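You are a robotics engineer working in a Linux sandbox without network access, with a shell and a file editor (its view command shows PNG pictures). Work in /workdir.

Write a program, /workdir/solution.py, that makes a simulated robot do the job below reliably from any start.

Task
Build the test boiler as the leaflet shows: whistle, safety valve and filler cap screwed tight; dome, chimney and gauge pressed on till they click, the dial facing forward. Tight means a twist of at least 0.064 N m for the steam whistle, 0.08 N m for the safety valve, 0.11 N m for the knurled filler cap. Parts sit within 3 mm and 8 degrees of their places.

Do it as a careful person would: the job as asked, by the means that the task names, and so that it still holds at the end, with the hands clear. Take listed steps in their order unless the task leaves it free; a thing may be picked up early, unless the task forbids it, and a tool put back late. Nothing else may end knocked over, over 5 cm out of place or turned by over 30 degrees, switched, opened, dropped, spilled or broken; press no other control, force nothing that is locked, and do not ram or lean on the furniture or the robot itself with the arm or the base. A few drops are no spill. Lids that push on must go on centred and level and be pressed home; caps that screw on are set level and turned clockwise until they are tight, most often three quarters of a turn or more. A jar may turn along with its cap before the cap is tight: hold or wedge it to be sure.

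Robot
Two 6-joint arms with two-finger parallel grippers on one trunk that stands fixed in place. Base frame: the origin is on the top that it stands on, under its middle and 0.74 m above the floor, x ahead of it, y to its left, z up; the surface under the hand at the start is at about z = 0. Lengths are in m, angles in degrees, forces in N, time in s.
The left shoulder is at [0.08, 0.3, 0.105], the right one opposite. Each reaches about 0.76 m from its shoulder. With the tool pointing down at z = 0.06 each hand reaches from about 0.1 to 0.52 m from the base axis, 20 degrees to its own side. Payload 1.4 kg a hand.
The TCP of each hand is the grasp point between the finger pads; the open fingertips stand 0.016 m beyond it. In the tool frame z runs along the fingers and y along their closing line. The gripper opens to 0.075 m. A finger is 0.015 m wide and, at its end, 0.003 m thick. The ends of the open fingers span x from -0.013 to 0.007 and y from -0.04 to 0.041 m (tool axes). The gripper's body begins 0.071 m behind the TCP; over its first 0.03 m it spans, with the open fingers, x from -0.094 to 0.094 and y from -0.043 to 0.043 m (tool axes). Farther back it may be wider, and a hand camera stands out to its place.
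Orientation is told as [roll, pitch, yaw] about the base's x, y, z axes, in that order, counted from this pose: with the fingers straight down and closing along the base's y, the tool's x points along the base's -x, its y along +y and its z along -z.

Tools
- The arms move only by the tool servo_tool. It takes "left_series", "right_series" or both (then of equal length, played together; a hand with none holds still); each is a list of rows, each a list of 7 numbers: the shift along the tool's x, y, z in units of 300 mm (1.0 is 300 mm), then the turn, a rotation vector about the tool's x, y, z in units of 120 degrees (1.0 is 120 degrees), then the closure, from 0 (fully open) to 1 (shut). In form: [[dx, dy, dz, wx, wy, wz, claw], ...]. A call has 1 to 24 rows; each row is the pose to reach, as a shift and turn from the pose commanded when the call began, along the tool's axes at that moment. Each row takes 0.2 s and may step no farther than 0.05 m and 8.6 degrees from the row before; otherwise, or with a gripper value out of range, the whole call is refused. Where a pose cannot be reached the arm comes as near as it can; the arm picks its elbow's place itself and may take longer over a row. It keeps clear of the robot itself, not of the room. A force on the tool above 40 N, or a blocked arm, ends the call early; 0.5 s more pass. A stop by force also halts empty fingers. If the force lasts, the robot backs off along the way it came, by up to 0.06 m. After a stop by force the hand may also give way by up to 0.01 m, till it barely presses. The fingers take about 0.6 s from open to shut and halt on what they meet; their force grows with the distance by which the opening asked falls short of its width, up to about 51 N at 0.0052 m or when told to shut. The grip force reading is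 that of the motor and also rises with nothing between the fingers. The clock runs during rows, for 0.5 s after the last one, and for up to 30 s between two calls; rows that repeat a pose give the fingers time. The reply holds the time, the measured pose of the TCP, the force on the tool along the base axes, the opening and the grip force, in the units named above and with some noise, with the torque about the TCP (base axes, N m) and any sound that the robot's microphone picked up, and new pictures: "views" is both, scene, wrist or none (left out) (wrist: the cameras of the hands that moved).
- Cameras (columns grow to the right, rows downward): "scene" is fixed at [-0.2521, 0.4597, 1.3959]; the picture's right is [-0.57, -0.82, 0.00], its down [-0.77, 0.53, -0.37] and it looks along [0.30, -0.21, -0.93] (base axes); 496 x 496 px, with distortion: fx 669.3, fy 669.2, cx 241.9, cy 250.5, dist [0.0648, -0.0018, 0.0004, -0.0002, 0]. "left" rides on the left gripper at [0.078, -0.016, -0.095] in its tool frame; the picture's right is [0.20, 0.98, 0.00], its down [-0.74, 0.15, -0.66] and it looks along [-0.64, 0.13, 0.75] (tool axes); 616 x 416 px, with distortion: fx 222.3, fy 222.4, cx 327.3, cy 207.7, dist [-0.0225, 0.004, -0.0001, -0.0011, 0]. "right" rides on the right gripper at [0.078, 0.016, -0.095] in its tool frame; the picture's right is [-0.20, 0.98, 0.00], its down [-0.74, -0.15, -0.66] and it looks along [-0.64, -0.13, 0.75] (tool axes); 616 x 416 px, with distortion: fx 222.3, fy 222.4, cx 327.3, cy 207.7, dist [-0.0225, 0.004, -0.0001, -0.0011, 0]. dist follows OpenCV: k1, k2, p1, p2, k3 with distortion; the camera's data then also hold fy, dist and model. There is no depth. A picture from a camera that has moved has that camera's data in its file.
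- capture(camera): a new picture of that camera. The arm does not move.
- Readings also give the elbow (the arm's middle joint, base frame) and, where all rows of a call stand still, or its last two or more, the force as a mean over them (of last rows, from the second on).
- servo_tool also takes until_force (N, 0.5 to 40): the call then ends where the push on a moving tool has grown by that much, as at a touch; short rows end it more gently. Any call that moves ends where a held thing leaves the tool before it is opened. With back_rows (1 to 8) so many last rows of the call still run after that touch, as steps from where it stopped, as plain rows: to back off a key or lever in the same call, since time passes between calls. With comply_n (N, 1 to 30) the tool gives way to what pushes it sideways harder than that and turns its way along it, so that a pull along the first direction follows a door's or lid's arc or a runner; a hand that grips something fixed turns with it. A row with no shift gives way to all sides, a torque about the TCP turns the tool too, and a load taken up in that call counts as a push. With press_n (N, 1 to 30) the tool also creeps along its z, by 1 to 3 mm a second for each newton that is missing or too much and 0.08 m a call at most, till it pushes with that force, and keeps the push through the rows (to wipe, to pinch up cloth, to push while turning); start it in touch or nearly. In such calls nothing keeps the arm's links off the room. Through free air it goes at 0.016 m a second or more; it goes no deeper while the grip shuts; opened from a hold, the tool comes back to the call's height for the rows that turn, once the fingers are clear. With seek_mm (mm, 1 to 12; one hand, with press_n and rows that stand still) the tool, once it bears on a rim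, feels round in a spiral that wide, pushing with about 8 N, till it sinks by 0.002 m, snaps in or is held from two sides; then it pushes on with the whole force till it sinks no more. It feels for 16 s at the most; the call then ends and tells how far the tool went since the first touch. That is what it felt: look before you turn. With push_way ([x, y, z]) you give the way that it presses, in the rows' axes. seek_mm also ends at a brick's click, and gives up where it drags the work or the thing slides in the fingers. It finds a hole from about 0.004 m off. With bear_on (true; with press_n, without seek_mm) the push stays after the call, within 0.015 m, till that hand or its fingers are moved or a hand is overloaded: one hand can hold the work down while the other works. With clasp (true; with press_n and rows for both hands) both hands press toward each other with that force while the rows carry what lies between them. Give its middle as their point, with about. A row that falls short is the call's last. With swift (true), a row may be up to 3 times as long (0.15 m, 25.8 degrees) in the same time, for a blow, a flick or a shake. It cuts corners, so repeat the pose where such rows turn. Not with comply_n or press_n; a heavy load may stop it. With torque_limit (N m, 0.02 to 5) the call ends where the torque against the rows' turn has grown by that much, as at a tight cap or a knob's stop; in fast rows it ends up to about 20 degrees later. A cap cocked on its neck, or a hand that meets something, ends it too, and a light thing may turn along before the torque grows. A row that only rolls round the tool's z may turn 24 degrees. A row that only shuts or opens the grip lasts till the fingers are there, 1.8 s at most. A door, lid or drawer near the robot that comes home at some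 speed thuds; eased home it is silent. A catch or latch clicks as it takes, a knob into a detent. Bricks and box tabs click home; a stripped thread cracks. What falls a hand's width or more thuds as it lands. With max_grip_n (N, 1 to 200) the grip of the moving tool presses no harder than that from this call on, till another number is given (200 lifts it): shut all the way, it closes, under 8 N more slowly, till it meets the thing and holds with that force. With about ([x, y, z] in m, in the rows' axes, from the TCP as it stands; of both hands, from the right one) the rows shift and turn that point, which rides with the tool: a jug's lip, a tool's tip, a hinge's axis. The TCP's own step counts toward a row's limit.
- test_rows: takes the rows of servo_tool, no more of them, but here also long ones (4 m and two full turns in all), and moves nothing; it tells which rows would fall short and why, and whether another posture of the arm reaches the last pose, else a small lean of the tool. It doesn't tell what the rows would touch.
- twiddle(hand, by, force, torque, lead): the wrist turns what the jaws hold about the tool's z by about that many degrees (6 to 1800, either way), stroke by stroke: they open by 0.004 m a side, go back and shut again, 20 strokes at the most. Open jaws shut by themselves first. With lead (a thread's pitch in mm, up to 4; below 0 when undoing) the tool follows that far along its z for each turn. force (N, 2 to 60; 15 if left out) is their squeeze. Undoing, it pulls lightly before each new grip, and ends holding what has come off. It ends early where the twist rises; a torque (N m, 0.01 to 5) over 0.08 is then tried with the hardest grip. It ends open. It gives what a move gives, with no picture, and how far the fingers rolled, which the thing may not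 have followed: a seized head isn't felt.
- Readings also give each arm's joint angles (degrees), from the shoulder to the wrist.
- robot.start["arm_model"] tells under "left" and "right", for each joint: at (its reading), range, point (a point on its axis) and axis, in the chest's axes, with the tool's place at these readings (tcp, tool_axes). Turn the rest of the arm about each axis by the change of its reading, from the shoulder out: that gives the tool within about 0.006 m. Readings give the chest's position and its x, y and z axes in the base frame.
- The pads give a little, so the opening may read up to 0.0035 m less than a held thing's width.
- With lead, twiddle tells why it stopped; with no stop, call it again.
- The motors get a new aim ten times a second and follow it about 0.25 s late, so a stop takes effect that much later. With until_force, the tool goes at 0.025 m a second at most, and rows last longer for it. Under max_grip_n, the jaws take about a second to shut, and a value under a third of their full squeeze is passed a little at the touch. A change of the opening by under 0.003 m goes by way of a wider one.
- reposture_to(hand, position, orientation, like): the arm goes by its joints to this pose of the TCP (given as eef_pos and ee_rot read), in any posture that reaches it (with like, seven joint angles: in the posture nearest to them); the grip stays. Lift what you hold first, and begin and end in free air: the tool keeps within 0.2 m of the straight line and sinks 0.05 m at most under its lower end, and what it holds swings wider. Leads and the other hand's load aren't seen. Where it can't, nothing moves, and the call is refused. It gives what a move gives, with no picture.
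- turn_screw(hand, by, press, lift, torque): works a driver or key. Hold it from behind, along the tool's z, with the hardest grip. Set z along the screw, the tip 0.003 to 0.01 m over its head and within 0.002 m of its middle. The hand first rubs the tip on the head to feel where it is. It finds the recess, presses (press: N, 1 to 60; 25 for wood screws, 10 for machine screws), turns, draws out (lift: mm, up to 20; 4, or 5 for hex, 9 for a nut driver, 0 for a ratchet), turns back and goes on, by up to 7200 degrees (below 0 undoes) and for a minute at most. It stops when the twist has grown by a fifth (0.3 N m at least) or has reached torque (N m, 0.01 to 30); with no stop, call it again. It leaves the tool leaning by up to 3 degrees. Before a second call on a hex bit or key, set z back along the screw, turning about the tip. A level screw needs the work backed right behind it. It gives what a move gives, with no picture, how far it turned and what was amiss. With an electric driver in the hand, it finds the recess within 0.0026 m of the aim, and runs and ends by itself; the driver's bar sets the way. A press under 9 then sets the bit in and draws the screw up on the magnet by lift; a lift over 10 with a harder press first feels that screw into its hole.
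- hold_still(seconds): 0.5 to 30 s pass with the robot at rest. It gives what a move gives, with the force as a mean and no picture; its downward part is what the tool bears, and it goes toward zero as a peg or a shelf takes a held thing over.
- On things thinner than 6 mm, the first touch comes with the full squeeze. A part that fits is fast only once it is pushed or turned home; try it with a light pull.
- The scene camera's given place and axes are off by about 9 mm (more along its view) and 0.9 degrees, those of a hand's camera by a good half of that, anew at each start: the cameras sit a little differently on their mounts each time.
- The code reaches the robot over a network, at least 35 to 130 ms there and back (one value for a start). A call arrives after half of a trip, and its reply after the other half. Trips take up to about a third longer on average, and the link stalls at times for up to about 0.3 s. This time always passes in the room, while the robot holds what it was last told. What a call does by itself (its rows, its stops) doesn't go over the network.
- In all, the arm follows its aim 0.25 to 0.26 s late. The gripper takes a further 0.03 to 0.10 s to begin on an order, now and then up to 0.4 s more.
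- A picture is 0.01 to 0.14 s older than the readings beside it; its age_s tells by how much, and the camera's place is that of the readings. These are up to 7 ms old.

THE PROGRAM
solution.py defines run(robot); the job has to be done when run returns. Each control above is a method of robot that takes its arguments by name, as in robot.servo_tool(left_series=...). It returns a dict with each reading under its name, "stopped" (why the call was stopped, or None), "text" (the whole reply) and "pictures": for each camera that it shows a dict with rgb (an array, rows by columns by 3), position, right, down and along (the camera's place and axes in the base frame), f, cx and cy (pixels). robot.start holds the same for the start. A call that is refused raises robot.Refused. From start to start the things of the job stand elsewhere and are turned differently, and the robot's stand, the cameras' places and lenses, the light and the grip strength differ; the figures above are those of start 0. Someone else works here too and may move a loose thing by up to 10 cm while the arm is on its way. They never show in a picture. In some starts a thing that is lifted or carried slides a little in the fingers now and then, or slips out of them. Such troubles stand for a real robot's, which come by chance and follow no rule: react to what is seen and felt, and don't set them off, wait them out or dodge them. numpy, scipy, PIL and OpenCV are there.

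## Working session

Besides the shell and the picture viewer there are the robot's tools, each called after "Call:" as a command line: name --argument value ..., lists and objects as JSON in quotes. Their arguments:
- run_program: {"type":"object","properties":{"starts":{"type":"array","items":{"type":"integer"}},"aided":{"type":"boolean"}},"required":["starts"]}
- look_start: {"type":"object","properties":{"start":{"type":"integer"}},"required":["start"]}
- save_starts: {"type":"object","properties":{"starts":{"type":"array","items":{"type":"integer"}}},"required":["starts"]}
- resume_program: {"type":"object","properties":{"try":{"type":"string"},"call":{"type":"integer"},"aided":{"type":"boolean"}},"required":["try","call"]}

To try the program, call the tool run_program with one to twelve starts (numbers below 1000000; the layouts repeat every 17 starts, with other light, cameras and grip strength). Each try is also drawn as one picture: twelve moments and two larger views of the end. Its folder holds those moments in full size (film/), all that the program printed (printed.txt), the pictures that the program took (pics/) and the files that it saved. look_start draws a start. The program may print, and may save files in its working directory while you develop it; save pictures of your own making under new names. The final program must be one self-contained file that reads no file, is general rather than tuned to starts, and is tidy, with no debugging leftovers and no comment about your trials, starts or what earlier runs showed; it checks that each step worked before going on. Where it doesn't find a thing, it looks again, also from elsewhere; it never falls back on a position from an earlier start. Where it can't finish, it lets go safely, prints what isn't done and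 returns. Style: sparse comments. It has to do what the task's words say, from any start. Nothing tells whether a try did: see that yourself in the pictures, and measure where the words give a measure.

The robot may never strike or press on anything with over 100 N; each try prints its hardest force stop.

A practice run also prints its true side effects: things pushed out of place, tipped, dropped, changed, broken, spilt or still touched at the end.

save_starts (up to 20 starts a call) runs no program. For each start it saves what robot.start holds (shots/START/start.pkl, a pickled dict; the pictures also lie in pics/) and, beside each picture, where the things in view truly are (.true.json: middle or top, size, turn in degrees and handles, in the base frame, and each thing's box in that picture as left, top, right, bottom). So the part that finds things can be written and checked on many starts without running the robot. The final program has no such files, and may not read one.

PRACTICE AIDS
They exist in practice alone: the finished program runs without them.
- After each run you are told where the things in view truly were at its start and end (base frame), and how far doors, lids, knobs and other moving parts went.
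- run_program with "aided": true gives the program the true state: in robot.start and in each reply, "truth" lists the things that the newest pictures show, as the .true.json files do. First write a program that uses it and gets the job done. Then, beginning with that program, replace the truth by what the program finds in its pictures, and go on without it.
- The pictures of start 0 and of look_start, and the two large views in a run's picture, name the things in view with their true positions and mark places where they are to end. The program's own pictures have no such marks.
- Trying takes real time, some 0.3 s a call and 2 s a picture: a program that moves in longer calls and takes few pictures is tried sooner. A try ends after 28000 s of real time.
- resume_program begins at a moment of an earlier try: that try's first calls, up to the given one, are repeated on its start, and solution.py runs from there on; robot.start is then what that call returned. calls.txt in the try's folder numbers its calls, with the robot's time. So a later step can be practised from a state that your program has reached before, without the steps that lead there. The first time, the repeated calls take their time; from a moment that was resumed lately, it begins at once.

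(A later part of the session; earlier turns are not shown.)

```bash
cd /workdir; ls; ls runs | tail -8; wc -l src/* dev/*.py
```

```text
build.sh
dev
pics
runs
shots
solution.py
src
start0
tools_tab.py
v
026_start41
026_start44
026_start48
026_start50
027_start34
027_start44
029_start34
029_start44
   237 src/a_shapes.py
   175 src/b_vision.py
   150 src/c_world.py
   311 src/d_arm.py
   120 src/e_space.py
   138 src/f_parts.py
   305 src/h_step.py
    53 src/i_job.py
    11 dev/an.py
     4 dev/b1.py
    20 dev/b2.py
    12 dev/b3.py
    23 dev/ba1.py
    72 dev/base0.py
    11 dev/ck.py
    49 dev/dry.py
    15 dev/e1.py
    19 dev/e2.py
    26 dev/e3.py
    23 dev/e4.py
     4 dev/ed.py
    23 dev/f1.py
     9 dev/f2.py
    17 dev/f3.py
    15 dev/f4.py
    11 dev/f5.py
    31 dev/f6.py
    20 dev/f7.py
    27 dev/f8.py
    29 dev/f9.py
    82 dev/fitlib.py
    12 dev/g1.py
    16 dev/g2.py
    26 dev/g3.py
    28 dev/g4.py
    14 dev/g5.py
    94 dev/harness.py
    11 dev/inhand.py
    18 dev/k1.py
    18 dev/mont.py
     7 dev/off.py
    33 dev/play.py
    13 dev/plot.py
    26 dev/r1.py
    21 dev/r2.py
     9 dev/reach.py
    48 dev/sfit.py
     7 dev/shorts.py
    11 dev/t1.py
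    17 dev/t2.py
    10 dev/t3.py
    13 dev/t4.py
    13 dev/t5.py
    19 dev/t6.py
   177 dev/vis0.py
    16 dev/x1.py
    40 dev/x10.py
    10 dev/x11.py
    10 dev/x12.py
    18 dev/x2.py
    23 dev/x3.py
    16 dev/x4.py
    19 dev/x5.py
    10 dev/x6.py
    24 dev/x7.py
    11 dev/x8.py
    40 dev/x9.py
    20 dev/xlib.py
  2960 total
```

```bash
cd /workdir; for d in runs/029_*; do echo == $d; ls $d; sed -e 's/  */ /g' $d/dbg.txt | grep -v -E "travelled|align" | cut -c1-190 | tail -75; done
```

```text
== runs/029_start34
barrel_done.ck
barrel_held.ck
burner_done.ck
burner_held.ck
calls.txt
cap_held.ck
dbg.txt
film
film.png
log.pkl
pics
printed.txt
seen.pkl
solution.py
surveyed.ck
valve_done.ck
valve_held.ck
whistle_done.ck
whistle_held.ck
n247 t504 l g12.7 F[ 3 -2 5] sweep -64 16 96
n248 t508 l g12.7 F[ 1 -2 0] stroke 80 [-0.05 -0.06 0.03] -0.9 0 []
n252 t516 l g23.7 F[ 1 -1 1] back [0.72 n983 s1.2] [0.47 n1201 s2.3] [-1.28 -2.01 -0.61 -0.06 0.12 -0.82] err[ 0. -0.1 -1. ] tilt0
n256 t530 l g12.7 F[ 0 -2 2] stroke 240 [ 0.02 -0.02 0.08] -0.84 0 []
n260 t538 l g23.9 F[ 2 -2 1] back [0.74 n990 s1.1] [0.45 n1149 s2.2] [-0.41 -0.81 -0.3 0.19 0.16 -0.4 ] err[ 0. -1.1 -0.5] tilt0
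n263 t547 l g12.8 F[ 0 -2 0] stroke 400 [-0.11 -0.07 0.09] -1.48 0 []
n269 t563 l g12.8 F[-1 -2 1] stroke 560 [-0.08 -0.06 0.05] -1.33 0 []
n275 t579 l g12.8 F[0 0 0] stroke 720 [-0.22 -0.12 0.05] -1.77 0 []
n279 t587 l g23.5 F[ 2 -1 1] back [0.73 n976 s1.0] [0.44 n1152 s2.1] [-0.65 -0.55 -1.03 0.13 0.22 -0.34] err[ 0. -1.1 -0.8] tilt0
n282 t596 l g12.8 F[ 0 -2 0] stroke 880 [-0.02 -0.06 0.05] -1.18 0 []
n288 t612 l g12.7 F[ 1 -1 2] stroke 1040 [-0.08 -0.07 0.08] -1.15 0 []
n294 t628 l g12.9 F[ 0 -2 1] stroke 1200 [-0.04 -0.08 0.03] -1.44 0 []
n300 t644 l g12.9 F[ 0 -2 1] stroke 1360 [-0.04 -0.05 0.07] -1.09 0 []
n306 t659 l g12.9 F[ 2 -2 1] stroke 1485 [-0.04 -0.02 0.26] -2.53 1 []
n310 t667 l g12.5 F[ 1 -2 1] stroke 1530 [-0.02 -0.05 0.22] -2.47 2 []
n313 t672 l g24.6 F[-1 1 -2] look [0.48 n532 s1.3] [0.30 n913 s1.8] [0.34 n182 s1.3] off [-0.32 -0.28 -0.01 0.01 -0.01 0. ] err[-0.4 -0.9 0.2] tilt0 hand 
 TRUE valve [0.185, 0.162, 0.119] yaw -75.0 tilt 0 z [0.103, 0.135] | barrel [0.185, 0.206, 0.074] yaw -90.0 tilt 0 z [0.036, 0.112] |
checkpoint valve_done call 313
n313 t672 l g24.6 F[-1 1 -2] PLAN cap [ 0. 0. 23. 155.88 -90. 0. ] 255.0 real 966
n319 t685 l g39.5 F[-1 3 0] sight [0.68 n114 s0.5 g0.01] [ 2.66 2.43 41.82 -0.91 -0.31 0.05] err[-0.4 -1.1 -0.4] tilt0
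n321 t687 l g39.5 F[0 0 1] sight [0.67 n123 s1.1 g0.03] [-0.51 0.19 17.62 -0.39 -0.03 -0.13] err[-0.5 -1.2 -0.4] tilt0
n323 t689 l g39.5 F[ 0 -1 2] sight [0.61 n135 s0.3 g0.12 JOLT] [-0.43 1.19 1.83 -0. -0.16 -0.89] err[ 1.1 -0.8 -0.4] tilt0
n323 t689 l g39.5 F[ 0 -1 2] orient [0.61 0.57 0.49 0.49 0.5 0.55] 0.59
n325 t695 l g39.5 F[ 1 -1 0] sight [0.59 n136 s0.2 g0.11 JOLT] [ 0.8 -0.66 0.76 -0.12 0.11 -0.24] err[ 0.1 -1.6 -0.4] tilt0
n327 t697 l g20.8 F[-1 2 1] held [0.57 n117 s0.6] [ 1.32 0.01 1.84 0.04 0.34 -0.6 ] err[ 0.9 -1.9 -0.3] tilt1 swell 0.001
checkpoint cap_held call 328
n332 t706 l g20.8 F[ 1 -3 1] look [0.60 n463 s1.5] [0.31 n759 s2.2] [0.62 n117 s0.3 g-0.00] off [-1.58 4.53 52.61 0.7 3.3 -0.2 ] err[-1.1 -0.2 1.5] tilt3 hand [ 1.33 0.01 1.81 0.04 0.34 -0.6
n334 t709 l g20.8 F[ 1 -2 1] look [0.52 n445 s1.1] [0.30 n822 s1.5] [0.57 n117 s0.3 g0.02] off [ 1.6 -2.6 29.52 -0.88 -0.06 0.19] err[-0.9 -0.9 1.4] tilt1 hand [ 1.34 0.01 1.8 0.04 0.34 -0.6
n336 t711 l g20.8 F[ 2 -2 0] look [0.52 n463 s1.0] [0.31 n743 s0.7] [0.50 n117 s0.2 g0.01] off [-0.18 -0.49 13.89 -0.3 0.31 0.23] err[-0.8 -0.3 0.8] tilt1 hand [ 1.34 0.01 1.79 0.04 0.34 -0.
n339 t718 l g20.8 F[-1 0 -1] look [0.69 n244 s3.1] [0.28 n714 s3.6] [0.51 n113 s0.2 g0.00] off [-2.74 -1.17 13.37 0.97 0.9 -0.24] err[-0.2 -0.1 1.3] tilt2 hand [ 1.35 0.01 1.78 0.04 0.32 -0.
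n340 t721 l g20.8 F[0 2 8] dipped [0. 4.] [-2.7 -0.82 7.81 -0.6 -0.89 -0.32] [0.1845, 0.1053, 0.1347] 
n341 t721 l g20.8 F[0 2 8] true err[-0.1 -0.7 0.7] tilt1
n341 t721 l g20.8 F[0 2 8] sounded [-2.53 -1.02 8.17 -0.6 -0.89 -0.32] err[-0.2 -0.5 1.1] tilt1
n345 t730 l g20.8 F[0 0 0] look [0.62 n463 s0.7] [0.33 n724 s1.3] [0.46 n117 s0.2 g0.01] off [ 0.77 -0.72 10.83 0.32 0.49 0. ] err[-0.6 0.3 1.7] tilt1 hand [ 1.64 -0.05 1.39 0.04 0.33 -0.6 ]
n347 t736 l g20.8 F[1 0 0] look [0.64 n408 s0.6] [0.33 n718 s1.1] [0.47 n117 s0.2 g0.01] off [ 0.13 0.04 10.17 0.55 0.52 -0.04] err[-0.2 0.4 1.1] tilt1 hand [ 1.64 -0.06 1.38 0.04 0.33 -0.6 
n348 t738 l g20.8 F[-3 1 7] dipped [0. 0.] [-0.13 -0.58 6.74 -0.84 -0.74 -0.02] [0.1821, 0.1051, 0.1333] 
n349 t738 l g20.8 F[-3 1 7] true err[-0.6 -0.3 0.6] tilt1
n353 t747 l g20.8 F[ 0 0 -1] look [0.65 n401 s0.7] [0.32 n722 s1.3] [0.46 n117 s0.1 g0.01] off [ 0.28 -0.26 10.84 0.53 0.62 -0.15] err[-1.3 -0.3 1.7] tilt2 hand [ 1.64 -0.06 1.38 0.04 0.33 -
n354 t750 l g20.8 F[-2 1 6] dipped [0. 0.] [ 0.27 -0.95 6.67 -0.64 -0.65 -0.14] [0.1821, 0.1054, 0.1333] 
n355 t750 l g20.8 F[-2 1 6] true err[-0.9 0.2 0.6] tilt1
n358 t756 l g20.8 F[-1 1 -2] look [0.67 n403 s0.8] [0.33 n728 s1.3] [0.47 n117 s0.2 g0.01] off [ 0.59 -0.07 12.03 0.51 0.5 0.05] err[-0.6 0.6 1.9] tilt2 hand [ 1.65 -0.06 1.38 0.04 0.32 -0.6
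n360 t762 l g20.8 F[-1 0 0] look [0.59 n408 s1.3] [0.34 n713 s1.0] [0.48 n117 s0.1 g-0.00] off [-0.34 0.8 12.08 0.68 0.63 -0.16] err[-0.9 -0.4 1. ] tilt2 hand [ 1.64 -0.06 1.38 0.04 0.32 -0.
n361 t765 l g20.8 F[-2 2 6] dipped [0.8 0. ] [ 0.24 -0.51 6.75 -0.88 -0.95 -0.04] [0.1823, 0.1049, 0.1333] 
n362 t765 l g20.8 F[-2 2 6] true err[-1. -0.3 0.6] tilt1
n366 t773 l g20.8 F[ 0 0 -1] look [0.62 n408 s0.4] [0.35 n712 s1.2] [0.46 n117 s0.2 g0.01] off [-0.24 0.11 11.32 0.77 0.7 -0.17] err[-0.9 0.3 1.2] tilt2 hand [ 1.64 -0.06 1.39 0.04 0.32 -0.6
n368 t779 l g20.8 F[0 0 0] look [0.62 n411 s1.1] [0.34 n722 s0.8] [0.46 n117 s0.2 g-0.00] off [-0.01 -0.13 11.15 0.69 0.71 -0.15] err[-1. 0.6 1. ] tilt2 hand [ 1.63 -0.06 1.4 0.04 0.32 -0.6 
n370 t785 l g20.8 F[ 0 0 -1] look [0.61 n474 s2.2] [0.33 n725 s0.8] [0.45 n117 s0.2 g0.01] off [ 1.11 -0.51 11.57 0.61 0.65 0.15] err[-1. 0.2 1.5] tilt2 hand [ 1.63 -0.05 1.41 0.04 0.33 -0.6
n371 t788 l g20.8 F[-1 2 6] dipped [-0.8 0. ] [ 0.62 -0.91 6.93 -0.63 -0.65 0.27] [0.1819, 0.1052, 0.1334] 
n372 t788 l g20.8 F[-1 2 6] true err[-1.3 0.2 0.8] tilt0
n375 t794 l g20.8 F[0 0 0] look [0.66 n407 s1.1] [0.33 n722 s1.2] [0.45 n117 s0.2 g0.00] off [ 0.92 -0.65 11.74 0.55 0.59 0.13] err[-0.8 0.3 1.6] tilt2 hand [ 1.63 -0.06 1.4 0.04 0.32 -0.6 ]
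n377 t800 l g20.8 F[ 0 1 -2] look [0.60 n407 s0.9] [0.33 n725 s1.0] [0.46 n117 s0.2 g-0.00] off [-0.36 -0.3 12.06 0.63 0.67 -0.05] err[-0.7 0.6 1. ] tilt2 hand [ 1.64 -0.06 1.39 0.04 0.32 -0
n378 t803 l g20.8 F[-2 1 5] dipped [0. 0.7] [ 0.38 -0.37 6.72 -0.67 -0.78 -0.04] [0.1822, 0.105, 0.1331] 
n379 t803 l g20.8 F[-2 1 5] true err[-1.2 -0.4 0.6] tilt1
n382 t810 l g20.8 F[ 0 0 -1] look [0.63 n469 s0.8] [0.33 n725 s1.8] [0.45 n117 s0.2 g0.01] off [ 1.02 -0.86 11.61 0.42 0.62 0.08] err[-1.9 0.5 1.5] tilt2 hand [ 1.63 -0.06 1.4 0.04 0.32 -0.6
n384 t816 l g20.8 F[-1 0 -1] look [0.62 n445 s1.2] [0.33 n731 s1.5] [0.46 n117 s0.3 g0.01] off [ 0.35 -0.11 11.96 0.71 0.58 0.16] err[-1.4 0.6 1.9] tilt2 hand [ 1.63 -0.06 1.4 0.04 0.32 -0.6
n386 t821 l g20.8 F[ 0 -2 0] look [0.63 n407 s0.5] [0.35 n726 s1.3] [0.46 n117 s0.2 g0.00] off [ 0.47 0.2 11.73 0.61 0.55 -0.04] err[-1.6 0.3 1.6] tilt2 hand [ 1.63 -0.06 1.4 0.04 0.32 -0.6 
n387 t824 l g20.8 F[-2 2 5] dipped [ 0. -0.7] [ 0.9 -0.35 6.92 -0.74 -0.81 -0.11] [0.1816, 0.1046, 0.1333] 
n388 t824 l g20.8 F[-2 2 5] true err[-1.7 -0.3 0.8] tilt1
n391 t831 l g20.8 F[-1 -1 -1] look [0.60 n404 s0.7] [0.34 n710 s1.1] [0.46 n115 s0.2 g0.02] off [-0.71 1.25 11.34 0.5 0.58 0.07] err[-1.7 0. 1.2] tilt2 hand [ 1.63 -0.06 1.4 0.04 0.32 -0.6 ]
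n392 t834 l g20.8 F[-1 1 7] dipped [1.5 0.4] [-0.51 1.66 8.46 -0.58 -0.65 -0.01] [0.1826, 0.1025, 0.1349] 
n393 t834 l g20.8 F[-1 1 7] true err[-1.8 0.4 1.4] tilt1
n397 t842 l g20.8 F[-1 1 -2] look [0.62 n462 s0.9] [0.32 n724 s0.8] [0.45 n117 s0.2 g-0.00] off [ 0.98 -1.31 11.73 0.75 0.74 0.07] err[-1.7 -0. 1.6] tilt2 hand [ 1.64 -0.06 1.39 0.04 0.32 -0
n399 t848 l g20.8 F[ 1 0 -1] look [0.61 n462 s0.9] [0.34 n725 s0.5] [0.45 n117 s0.2 g0.00] off [ 0.91 -0.85 11.77 0.65 0.74 0.08] err[-1.8 0.5 1.7] tilt2 hand [ 1.64 -0.06 1.39 0.04 0.32 -0.
n401 t854 l g20.8 F[ 0 -1 0] look [0.63 n409 s0.6] [0.34 n723 s1.3] [0.46 n117 s0.3 g0.01] off [ 1.47 -1.04 11.38 0.59 0.6 -0.12] err[-1.2 -0.2 1.3] tilt2 hand [ 1.64 -0.06 1.39 0.04 0.32 -0
n402 t856 l g20.8 F[-3 1 6] dipped [-1.5 -0.4] [ 0.66 -1.02 7.16 -0.39 -0.56 -0. ] [0.1821, 0.1055, 0.1335] 
n403 t856 l g20.8 F[-3 1 6] true err[-1.3 0.4 1.1] tilt0
n406 t863 l g20.8 F[ 0 0 -1] look [0.65 n403 s1.1] [0.33 n721 s1.3] [0.46 n117 s0.3 g0.02] off [ 1.57 -1.52 12.24 0.64 0.49 -0.13] err[-1.2 0.3 1.1] tilt2 hand [ 1.65 -0.06 1.38 0.04 0.31 -0
n408 t869 l g20.8 F[ 1 0 -1] look [0.56 n409 s0.7] [0.34 n723 s1.4] [0.48 n117 s0.3 g0.01] off [-0.17 -1.49 11.43 0.55 0.7 -0.12] err[-1.6 -0.2 1.3] tilt2 hand [ 1.64 -0.06 1.39 0.04 0.31 -0
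n409 t872 l g20.8 F[-2 1 5] dipped [-1.2 0.8] [ 0.55 -1.08 6.94 -0.31 -0.74 -0. ] [0.1827, 0.1054, 0.1333] 
n410 t872 l g20.8 F[-2 1 5] true err[-1.2 0.4 0.8] tilt1
n413 t878 l g20.8 F[0 0 0] look [0.56 n459 s0.7] [0.35 n718 s0.8] [0.46 n117 s0.2 g0.01] off [-0.24 0.84 11.86 0.55 0.63 0.16] err[-1.1 0.5 1.8] tilt2 hand [ 1.64 -0.06 1.39 0.04 0.31 -0.59]
n415 t884 l g20.8 F[0 0 0] look [0.57 n407 s0.7] [0.35 n717 s0.7] [0.48 n117 s0.2 g0.00] off [-0.14 1.49 11.71 0.66 0.59 -0.04] err[-1.3 -0. 1.6] tilt2 hand [ 1.65 -0.06 1.38 0.04 0.31 -0.59
n417 t890 l g20.8 F[ 0 0 -1] look [0.57 n459 s0.9] [0.35 n715 s0.7] [0.46 n117 s0.2 g0.02] off [ 0.07 1.31 11.31 0.58 0.58 0.05] err[-1.5 0.2 1.2] tilt2 hand [ 1.65 -0.06 1.38 0.04 0.31 -0.5
n418 t893 l g20.8 F[-1 2 6] dipped [ 1.2 -0.8] [-0.11 0.95 8.65 -0.49 -0.65 0.08] [0.1825, 0.103, 0.135] 
n419 t893 l g20.8 F[-1 2 6] true err[-1. 0.2 1.6] tilt1
== runs/029_start44
barrel_done.ck
barrel_held.ck
burner_done.ck
burner_held.ck
calls.txt
cap_held.ck
dbg.txt
film
film.png
log.pkl
pics
printed.txt
seen.pkl
solution.py
surveyed.ck
valve_done.ck
valve_held.ck
whistle_done.ck
whistle_held.ck
n271 t532 r g12.7 F[ 2 -1 1] stroke 300 [ 0.34 -0.12 0.06] 1.66 0 []
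n275 t540 r g23.5 F[1 0 2] back [0.72 n362 s1.2] [0.24 n995 s1.9] [-1.12 0.02 0.42 -0.15 -0.08 -0.15] err[-0. -0.1 -0.6] tilt0
n278 t549 r g12.9 F[1 1 1] stroke 450 [ 0.25 -0.14 0.09] 1.64 0 []
n284 t564 r g13.0 F[ 1 -1 1] stroke 600 [ 0.35 -0.04 0.04] 1.28 0 []
n290 t579 r g12.7 F[1 0 1] stroke 750 [ 0.17 -0.12 0.02] 1.76 0 []
n294 t587 r g23.6 F[2 2 2] back [0.72 n366 s1.3] [0.24 n1000 s2.0] [-1.04 0.16 0.06 -0.01 -0.18 -0.08] err[-0. -0.2 -0.9] tilt0
n297 t595 r g12.5 F[2 0 2] stroke 900 [0.29 0.02 0.06] 1.68 0 []
n303 t610 r g12.7 F[1 0 1] stroke 1050 [ 0.26 -0.11 0.06] 1.49 0 []
n309 t625 r g12.7 F[1 2 1] stroke 1200 [ 0.1 -0.07 0.04] 1.04 0 []
n315 t640 r g12.8 F[ 2 -1 1] stroke 1350 [ 0.21 -0.02 0.08] 1.36 0 []
n321 t655 r g13.1 F[2 1 2] stroke 1485 [-0.07 -0.03 0.22] 2.24 1 []
n325 t663 r g12.4 F[1 2 3] stroke 1530 [-0.07 -0.06 0.2 ] 1.88 2 []
n329 t674 r g23.7 F[ 0 -1 -2] look [0.66 n352 s0.7] [0.23 n919 s2.8] [0.24 n150 s1.6] off [-0.21 -0.5 0. 0.01 -0.01 0. ] err[-0.5 -0.3 0.2] tilt0 hand 
 TRUE valve [0.185, -0.239, 0.119] yaw -46.0 tilt 0 z [0.103, 0.135] | barrel [0.185, -0.195, 0.074] yaw -90.0 tilt 0 z [0.036, 0.112] |
checkpoint valve_done call 329
n329 t674 r g23.7 F[ 0 -1 -2] PLAN cap [ 0. 0. 23. 23.49 -178.46 -0. ] 75.0 real 997
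n335 t686 r g39.5 F[1 0 1] sight [0.50 n104 s0.2 g-0.00] [-1. -2.83 36.39 0.35 0.06 0.24] err[-0.2 -0.5 -0.4] tilt0
n337 t688 r g39.5 F[1 0 2] sight [0.53 n115 s0.5 g0.00] [-0.51 -0.84 15.31 0.31 -0.11 -0.03] err[-0.3 -0.5 -0.4] tilt0
n339 t690 r g39.5 F[0 0 2] sight [0.41 n123 s0.7 g0.01] [ 0.57 0.46 0.12 -0.16 -0.07 -0.1 ] err[-0.2 -0.4 -0.4] tilt0
n339 t690 r g39.5 F[0 0 2] orient [0.41 0.35 0.32 0.32 0.32 0.36] -1.13
n341 t692 r g20.3 F[1 1 3] held [0.38 n99 s0.5] [ 0.63 -0.05 -0.27 -0.01 -0.02 -0.16] err[ 0.3 -0.4 -0.3] tilt0 swell -0.002
checkpoint cap_held call 342
n346 t701 r g20.3 F[ 2 -2 2] look [0.46 n539 s1.4] [0.29 n1444 s2.6] [0.51 n97 s0.5 g0.06] off [22.21 21.09 48.81 5.7 -7.57 -0.35] err[ 1.7 -0.2 0.6] tilt9 hand [ 0.75 -0.04 -0.45 -0.01 -0.0
n349 t709 r g20.3 F[2 1 1] look [0.56 n1123 s1.3] [0.29 n1506 s2.9] [0.43 n97 s1.1 g0.09 JOLT] off [-0.68 -0.18 19.24 2.42 2.07 0.23] err[ 1.5 -0.2 0.1] tilt4 hand [ 0.03 -0.1 -0.15 -0.01 4.
n351 t711 r g20.3 F[-2 1 -2] look [0.55 n1116 s2.0] [0.28 n1465 s3.0] [0.41 n100 s0.5 g0.04] off [-1.02 0.67 12.74 0.32 0.79 0.77] err[1.3 0.1 0.6] tilt3 hand [ 0.03 -0.1 -0.16 -0.01 4.05 -0
n354 t719 r g20.3 F[ 1 -1 0] look [0.52 n1149 s1.6] [0.27 n1481 s2.9] [0.37 n100 s0.2 g0.01] off [-0.84 2.35 13.68 0.75 -2.35 0.04] err[ 1.4 -0.2 0.6] tilt6 hand [ 0.03 -0.1 -0.15 -0.01 4.05
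n356 t725 r g20.3 F[0 0 0] look [0.52 n1147 s1.9] [0.27 n1482 s2.7] [0.39 n99 s0.2 g0.01] off [-0.85 2.78 13.03 0.94 -2.37 -0.23] err[ 1.5 0.2 -0.1] tilt6 hand [ 0.02 -0.1 -0.13 -0.01 4.05 -
n357 t728 r g20.3 F[0 0 8] dipped [0. 4.] [-0.08 3.21 7.44 -1.29 2.48 -0.16] [0.1871, -0.2799, 0.1305] 
n358 t728 r g20.3 F[0 0 8] true err[ 1.3 -0.5 0.3] tilt1
n358 t728 r g20.3 F[0 0 8] sounded [-0.56 3.17 8.14 -1.29 2.48 -0.16] err[ 0.8 -0.4 1. ] tilt1
n362 t736 r g20.3 F[ 0 0 -1] look [0.54 n1173 s0.9] [0.28 n1459 s2.9] [0.40 n99 s0.3 g0.02] off [-0.19 -1.19 11.43 0.4 -1.46 -0.09] err[ 0.2 -0.8 1.3] tilt5 hand [ 0.48 -0. -0.85 -0.01 4.05 
n364 t742 r g20.3 F[0 1 0] look [0.53 n1175 s1.6] [0.28 n1462 s2.2] [0.40 n99 s0.4 g0.02] off [ 0.1 -0.25 11.08 0.53 -1.49 -0.07] err[0.8 0. 1. ] tilt5 hand [ 0.46 -0. -0.82 -0.01 4.05 -0.22
n366 t747 r g20.3 F[-1 0 0] look [0.53 n1165 s1.8] [0.29 n1462 s2.7] [0.37 n99 s0.4 g0.00] off [-0.15 -0.62 12.12 0.65 -1.55 -0.06] err[ 0.4 -0.3 1. ] tilt5 hand [ 0.45 -0.01 -0.79 -0.01 4.0
n367 t750 r g20.3 F[-2 0 4] dipped [0. 0.] [ 0.94 0.75 6.41 -0.75 2.13 0.03] [0.1876, -0.2825, 0.1287] 
n368 t750 r g20.3 F[-2 0 4] true err[ 1.5 -0.2 0.3] tilt0
n372 t758 r g20.3 F[ 0 0 -1] look [0.51 n1179 s2.0] [0.29 n1455 s1.6] [0.43 n100 s0.7 g0.03] off [-1.2 0.08 11.25 0.66 -1.15 0.06] err[ 0.6 -0.3 0.1] tilt3 hand [ 0.47 -0. -0.82 -0.01 4.05 -
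n374 t764 r g20.3 F[0 0 0] look [0.52 n1168 s2.0] [0.29 n1460 s1.6] [0.42 n100 s0.7 g0.03] off [-0.51 0.39 11.43 0.76 -1.33 -0.04] err[ 0.4 -0.2 0.3] tilt4 hand [ 0.46 -0. -0.81 -0.01 4.05 -
n376 t770 r g20.3 F[0 0 0] look [0.52 n1162 s1.0] [0.30 n1462 s1.1] [0.41 n100 s0.7 g0.02] off [-0.21 0.55 11.75 0.77 -1.33 -0.04] err[ 0.7 -0.2 0.6] tilt4 hand [ 0.46 -0. -0.81 -0.01 4.05 -
n377 t773 r g20.2 F[-2 0 6] dipped [0. 0.] [ 0.56 0.41 6.35 -0.8 2.18 -0.04] [0.1875, -0.2826, 0.1287] 
n378 t773 r g20.2 F[-2 0 6] true err[ 1. -0.4 0.2] tilt0
n382 t781 r g20.2 F[0 0 0] look [0.53 n1169 s1.4] [0.30 n1468 s1.4] [0.42 n96 s0.6 g0.01] off [ 0.3 -0.14 11.3 0.59 -1.43 0.15] err[1. 0. 0.2] tilt4 hand [ 0.47 -0. -0.83 -0.01 4.05 -0.27]
n383 t784 r g20.2 F[-2 0 8] dipped [0.8 0. ] [ 0.91 0.12 6.23 -0.92 2.21 -0.03] [0.1879, -0.2828, 0.1288] 
n384 t784 r g20.2 F[-2 0 8] true err[ 0.3 -0.8 0.1] tilt0
n388 t792 r g20.2 F[ 0 0 -1] look [0.50 n1173 s1.0] [0.28 n1456 s0.9] [0.44 n95 s0.6 g0.01] off [-1.23 0.17 11.67 0.6 -1.49 -0.11] err[ 0.6 -0.2 0.6] tilt4 hand [ 0.48 -0. -0.84 -0.01 4.05 -
n390 t798 r g20.2 F[0 0 0] look [0.50 n1179 s2.6] [0.30 n1454 s2.0] [0.45 n96 s0.6 g0.01] off [-1.38 -1.07 11.99 0.59 -1.5 0.03] err[ 0.1 -0.4 0.9] tilt4 hand [ 0.49 0. -0.85 -0.01 4.05 -0.2
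n392 t804 r g20.2 F[1 1 0] look [0.51 n1179 s1.5] [0.28 n1452 s1.6] [0.44 n95 s0.6 g0.01] off [-1.29 -0.09 11.72 0.49 -1.22 0.17] err[ 0.5 -0.5 0.6] tilt4 hand [ 0.49 0. -0.85 -0.01 4.05 -0.
n393 t806 r g20.2 F[-2 0 6] dipped [-0.8 0. ] [ 0.7 0.31 6.37 -1.04 2.11 0.27] [0.1879, -0.2828, 0.1288] 
n394 t806 r g20.2 F[-2 0 6] true err[ 0.1 -0.5 0.3] tilt0
n398 t814 r g20.2 F[ 0 -1 0] look [0.52 n1166 s1.6] [0.29 n1470 s1.4] [0.42 n96 s0.6 g0.01] off [ 0.31 0.08 11.66 0.55 -1.42 0. ] err[ 0.1 -0.7 0.6] tilt4 hand [ 0.51 0.01 -0.88 -0.01 4.05 -
n400 t820 r g20.2 F[1 0 0] look [0.51 n1160 s2.0] [0.29 n1463 s1.9] [0.37 n95 s0.5 g0.04] off [-0.36 0.51 12.48 0.68 -1.5 -0.01] err[ 0.5 -0.2 0.4] tilt4 hand [ 0.51 0.01 -0.89 -0.01 4.06 -0
n401 t823 r g20.2 F[-2 -2 6] dipped [0. 0.7] [ 0.5 0.81 6.69 -0.97 2.21 0.18] [0.1878, -0.2821, 0.1292] 
n402 t823 r g20.2 F[-2 -2 6] true err[ 1.1 -0. 0.6] tilt0
n406 t831 r g20.2 F[ 0 0 -2] look [0.52 n1174 s0.8] [0.30 n1454 s2.2] [0.42 n96 s0.6 g0.02] off [-0.01 -1.51 11.15 0.59 -1.31 -0.06] err[ 0.3 -1.2 1. ] tilt4 hand [ 0.52 0.01 -0.91 -0.01 4.0
n408 t837 r g20.2 F[-1 -1 -2] look [0.51 n1175 s2.2] [0.30 n1455 s3.1] [0.43 n95 s0.6 g0.02] off [-0.45 -1.27 11.33 0.7 -1.46 0.06] err[ 0.9 -0.8 0.2] tilt4 hand [ 0.53 0.01 -0.92 -0.01 4.06
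n410 t843 r g20.2 F[ 0 0 -1] look [0.52 n1169 s1.1] [0.30 n1462 s1.8] [0.41 n95 s0.7 g0.02] off [-0.21 -0.82 11.7 0.65 -1.24 0.04] err[ 0.3 -0.5 0.6] tilt4 hand [ 0.54 0.01 -0.93 -0.01 4.06 
n411 t846 r g20.2 F[-1 -1 5] dipped [ 0. -0.7] [ 0.93 0.06 6.07 -0.72 2.24 0.05] [0.1878, -0.2826, 0.1289] 
n412 t846 r g20.2 F[-1 -1 5] true err[ 1.3 -0.9 -0. ] tilt0
n416 t854 r g20.2 F[-1 0 -1] look [0.54 n1158 s1.3] [0.32 n1470 s1.2] [0.40 n95 s0.7 g0.04] off [ 0.11 0.73 11.24 0.77 -1.18 0.05] err[ 0.1 -0.1 1.1] tilt4 hand [ 0.53 0.01 -0.92 -0.01 4.06 
n418 t860 r g20.2 F[-1 0 0] look [0.52 n1156 s0.8] [0.31 n1476 s1.1] [0.33 n91 s0.4 g0.02] off [ 1.07 1.55 12.01 0.85 -1.4 -0.04] err[ 0.2 -0.6 0.9] tilt4 hand [ 0.53 0.01 -0.92 -0.01 4.06 -
n420 t866 r g20.2 F[0 0 0] look [0.52 n1150 s0.9] [0.31 n1479 s0.8] [0.38 n91 s0.5 g0.01] off [ 0.93 1.53 12.34 0.82 -1.3 -0.03] err[ 0.1 -0.6 1.2] tilt4 hand [ 0.53 0.01 -0.93 -0.01 4.06 -0
n421 t869 r g20.2 F[-1 -2 6] dipped [1.5 0.4] [ 0.92 1.22 6.64 -0.95 2.36 0.16] [0.1885, -0.282, 0.1292] 
n422 t869 r g20.2 F[-1 -2 6] true err[0.7 0.3 0.5] tilt0
n426 t877 r g20.2 F[-1 0 0] look [0.51 n1174 s0.8] [0.31 n1451 s2.5] [0.42 n96 s0.8 g0.04] off [-1.33 -1.05 11.57 0.73 -1.54 -0.03] err[ 0.1 -0.4 0.5] tilt4 hand [ 0.55 0.01 -0.95 -0.01 4.06
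n427 t880 r g20.2 F[-1 0 8] dipped [-1.5 -0.4] [-0.74 -0.38 8.21 -0.84 2.17 0.18] [0.1862, -0.2827, 0.131] 
n428 t880 r g20.2 F[-1 0 8] true err[ 0.6 -0.8 1.1] tilt0
n432 t888 r g20.2 F[ 0 -1 0] look [0.50 n1178 s0.8] [0.31 n1449 s1.8] [0.49 n98 s0.9 g0.07 JOLT] off [-2.61 -0.3 12.1 1.59 -4.05 0.24] err[-0.3 -1.3 1. ] tilt4 hand [ 2.16 -0.04 -1.45 -0.06 
n434 t894 r g20.2 F[ 0 0 -1] look [0.55 n1184 s1.7] [0.32 n1448 s2.1] [0.48 n98 s0.3 g0.01] off [-0.66 -0.22 11.74 0.59 -1.73 0.08] err[-0. -0.7 0.6] tilt1 hand [ 2.19 -0.03 -1.48 -0.06 1.28
n436 t900 r g20.2 F[ 0 0 -1] look [0.55 n1153 s1.1] [0.31 n1441 s1.6] [0.50 n97 s0.3 g0.00] off [-1.26 0.39 11.93 0.59 -1.64 -0.02] err[-0.4 -1. 0.8] tilt1 hand [ 2.2 -0.03 -1.49 -0.06 1.28 
n437 t903 r g20.5 F[-2 -1 8] dipped [-1.2 0.8] [ 0.46 0.45 6.86 -0.95 1.78 -0.09] [0.1886, -0.2818, 0.1296] 
n438 t903 r g20.5 F[-2 -1 8] true err[-0.1 -1.3 0.8] tilt1
n442 t911 r g20.5 F[-1 0 0] look [0.55 n1090 s1.0] [0.32 n1441 s2.6] [0.46 n101 s0.6 g-0.04] off [ 1.36 -1.65 11.75 0.4 -1.45 -0.14] err[-0.4 -0.7 0.6] tilt3 hand [ 2.2 -0.03 -1.51 -0.06 1.2
n444 t917 r g20.5 F[ 0 0 -1] look [0.54 n1079 s2.4] [0.32 n1445 s1.3] [0.44 n102 s0.6 g-0.04] off [ 1.28 -1.02 11.76 0.5 -1.48 -0.1 ] err[-0.3 -1. 0.7] tilt3 hand [ 2.21 -0.03 -1.51 -0.06 1.
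n446 t923 r g20.3 F[ 0 -1 -1] look [0.53 n1091 s2.0] [0.32 n1437 s1.5] [0.44 n97 s0.6 g0.01] off [ 1.02 -1.7 11.1 0.46 -1.38 -0.19] err[-0.7 -1.6 1. ] tilt3 hand [ 2.2 -0.03 -1.5 -0.06 1.28 
n447 t926 r g20.5 F[-2 0 7] dipped [ 1.2 -0.8] [ 1.24 -0.62 6.65 -0.84 2.32 -0.26] [0.1892, -0.2831, 0.1294] 
n448 t926 r g20.5 F[-2 0 7] true err[ 0.4 -1.6 0.5] tilt1
```

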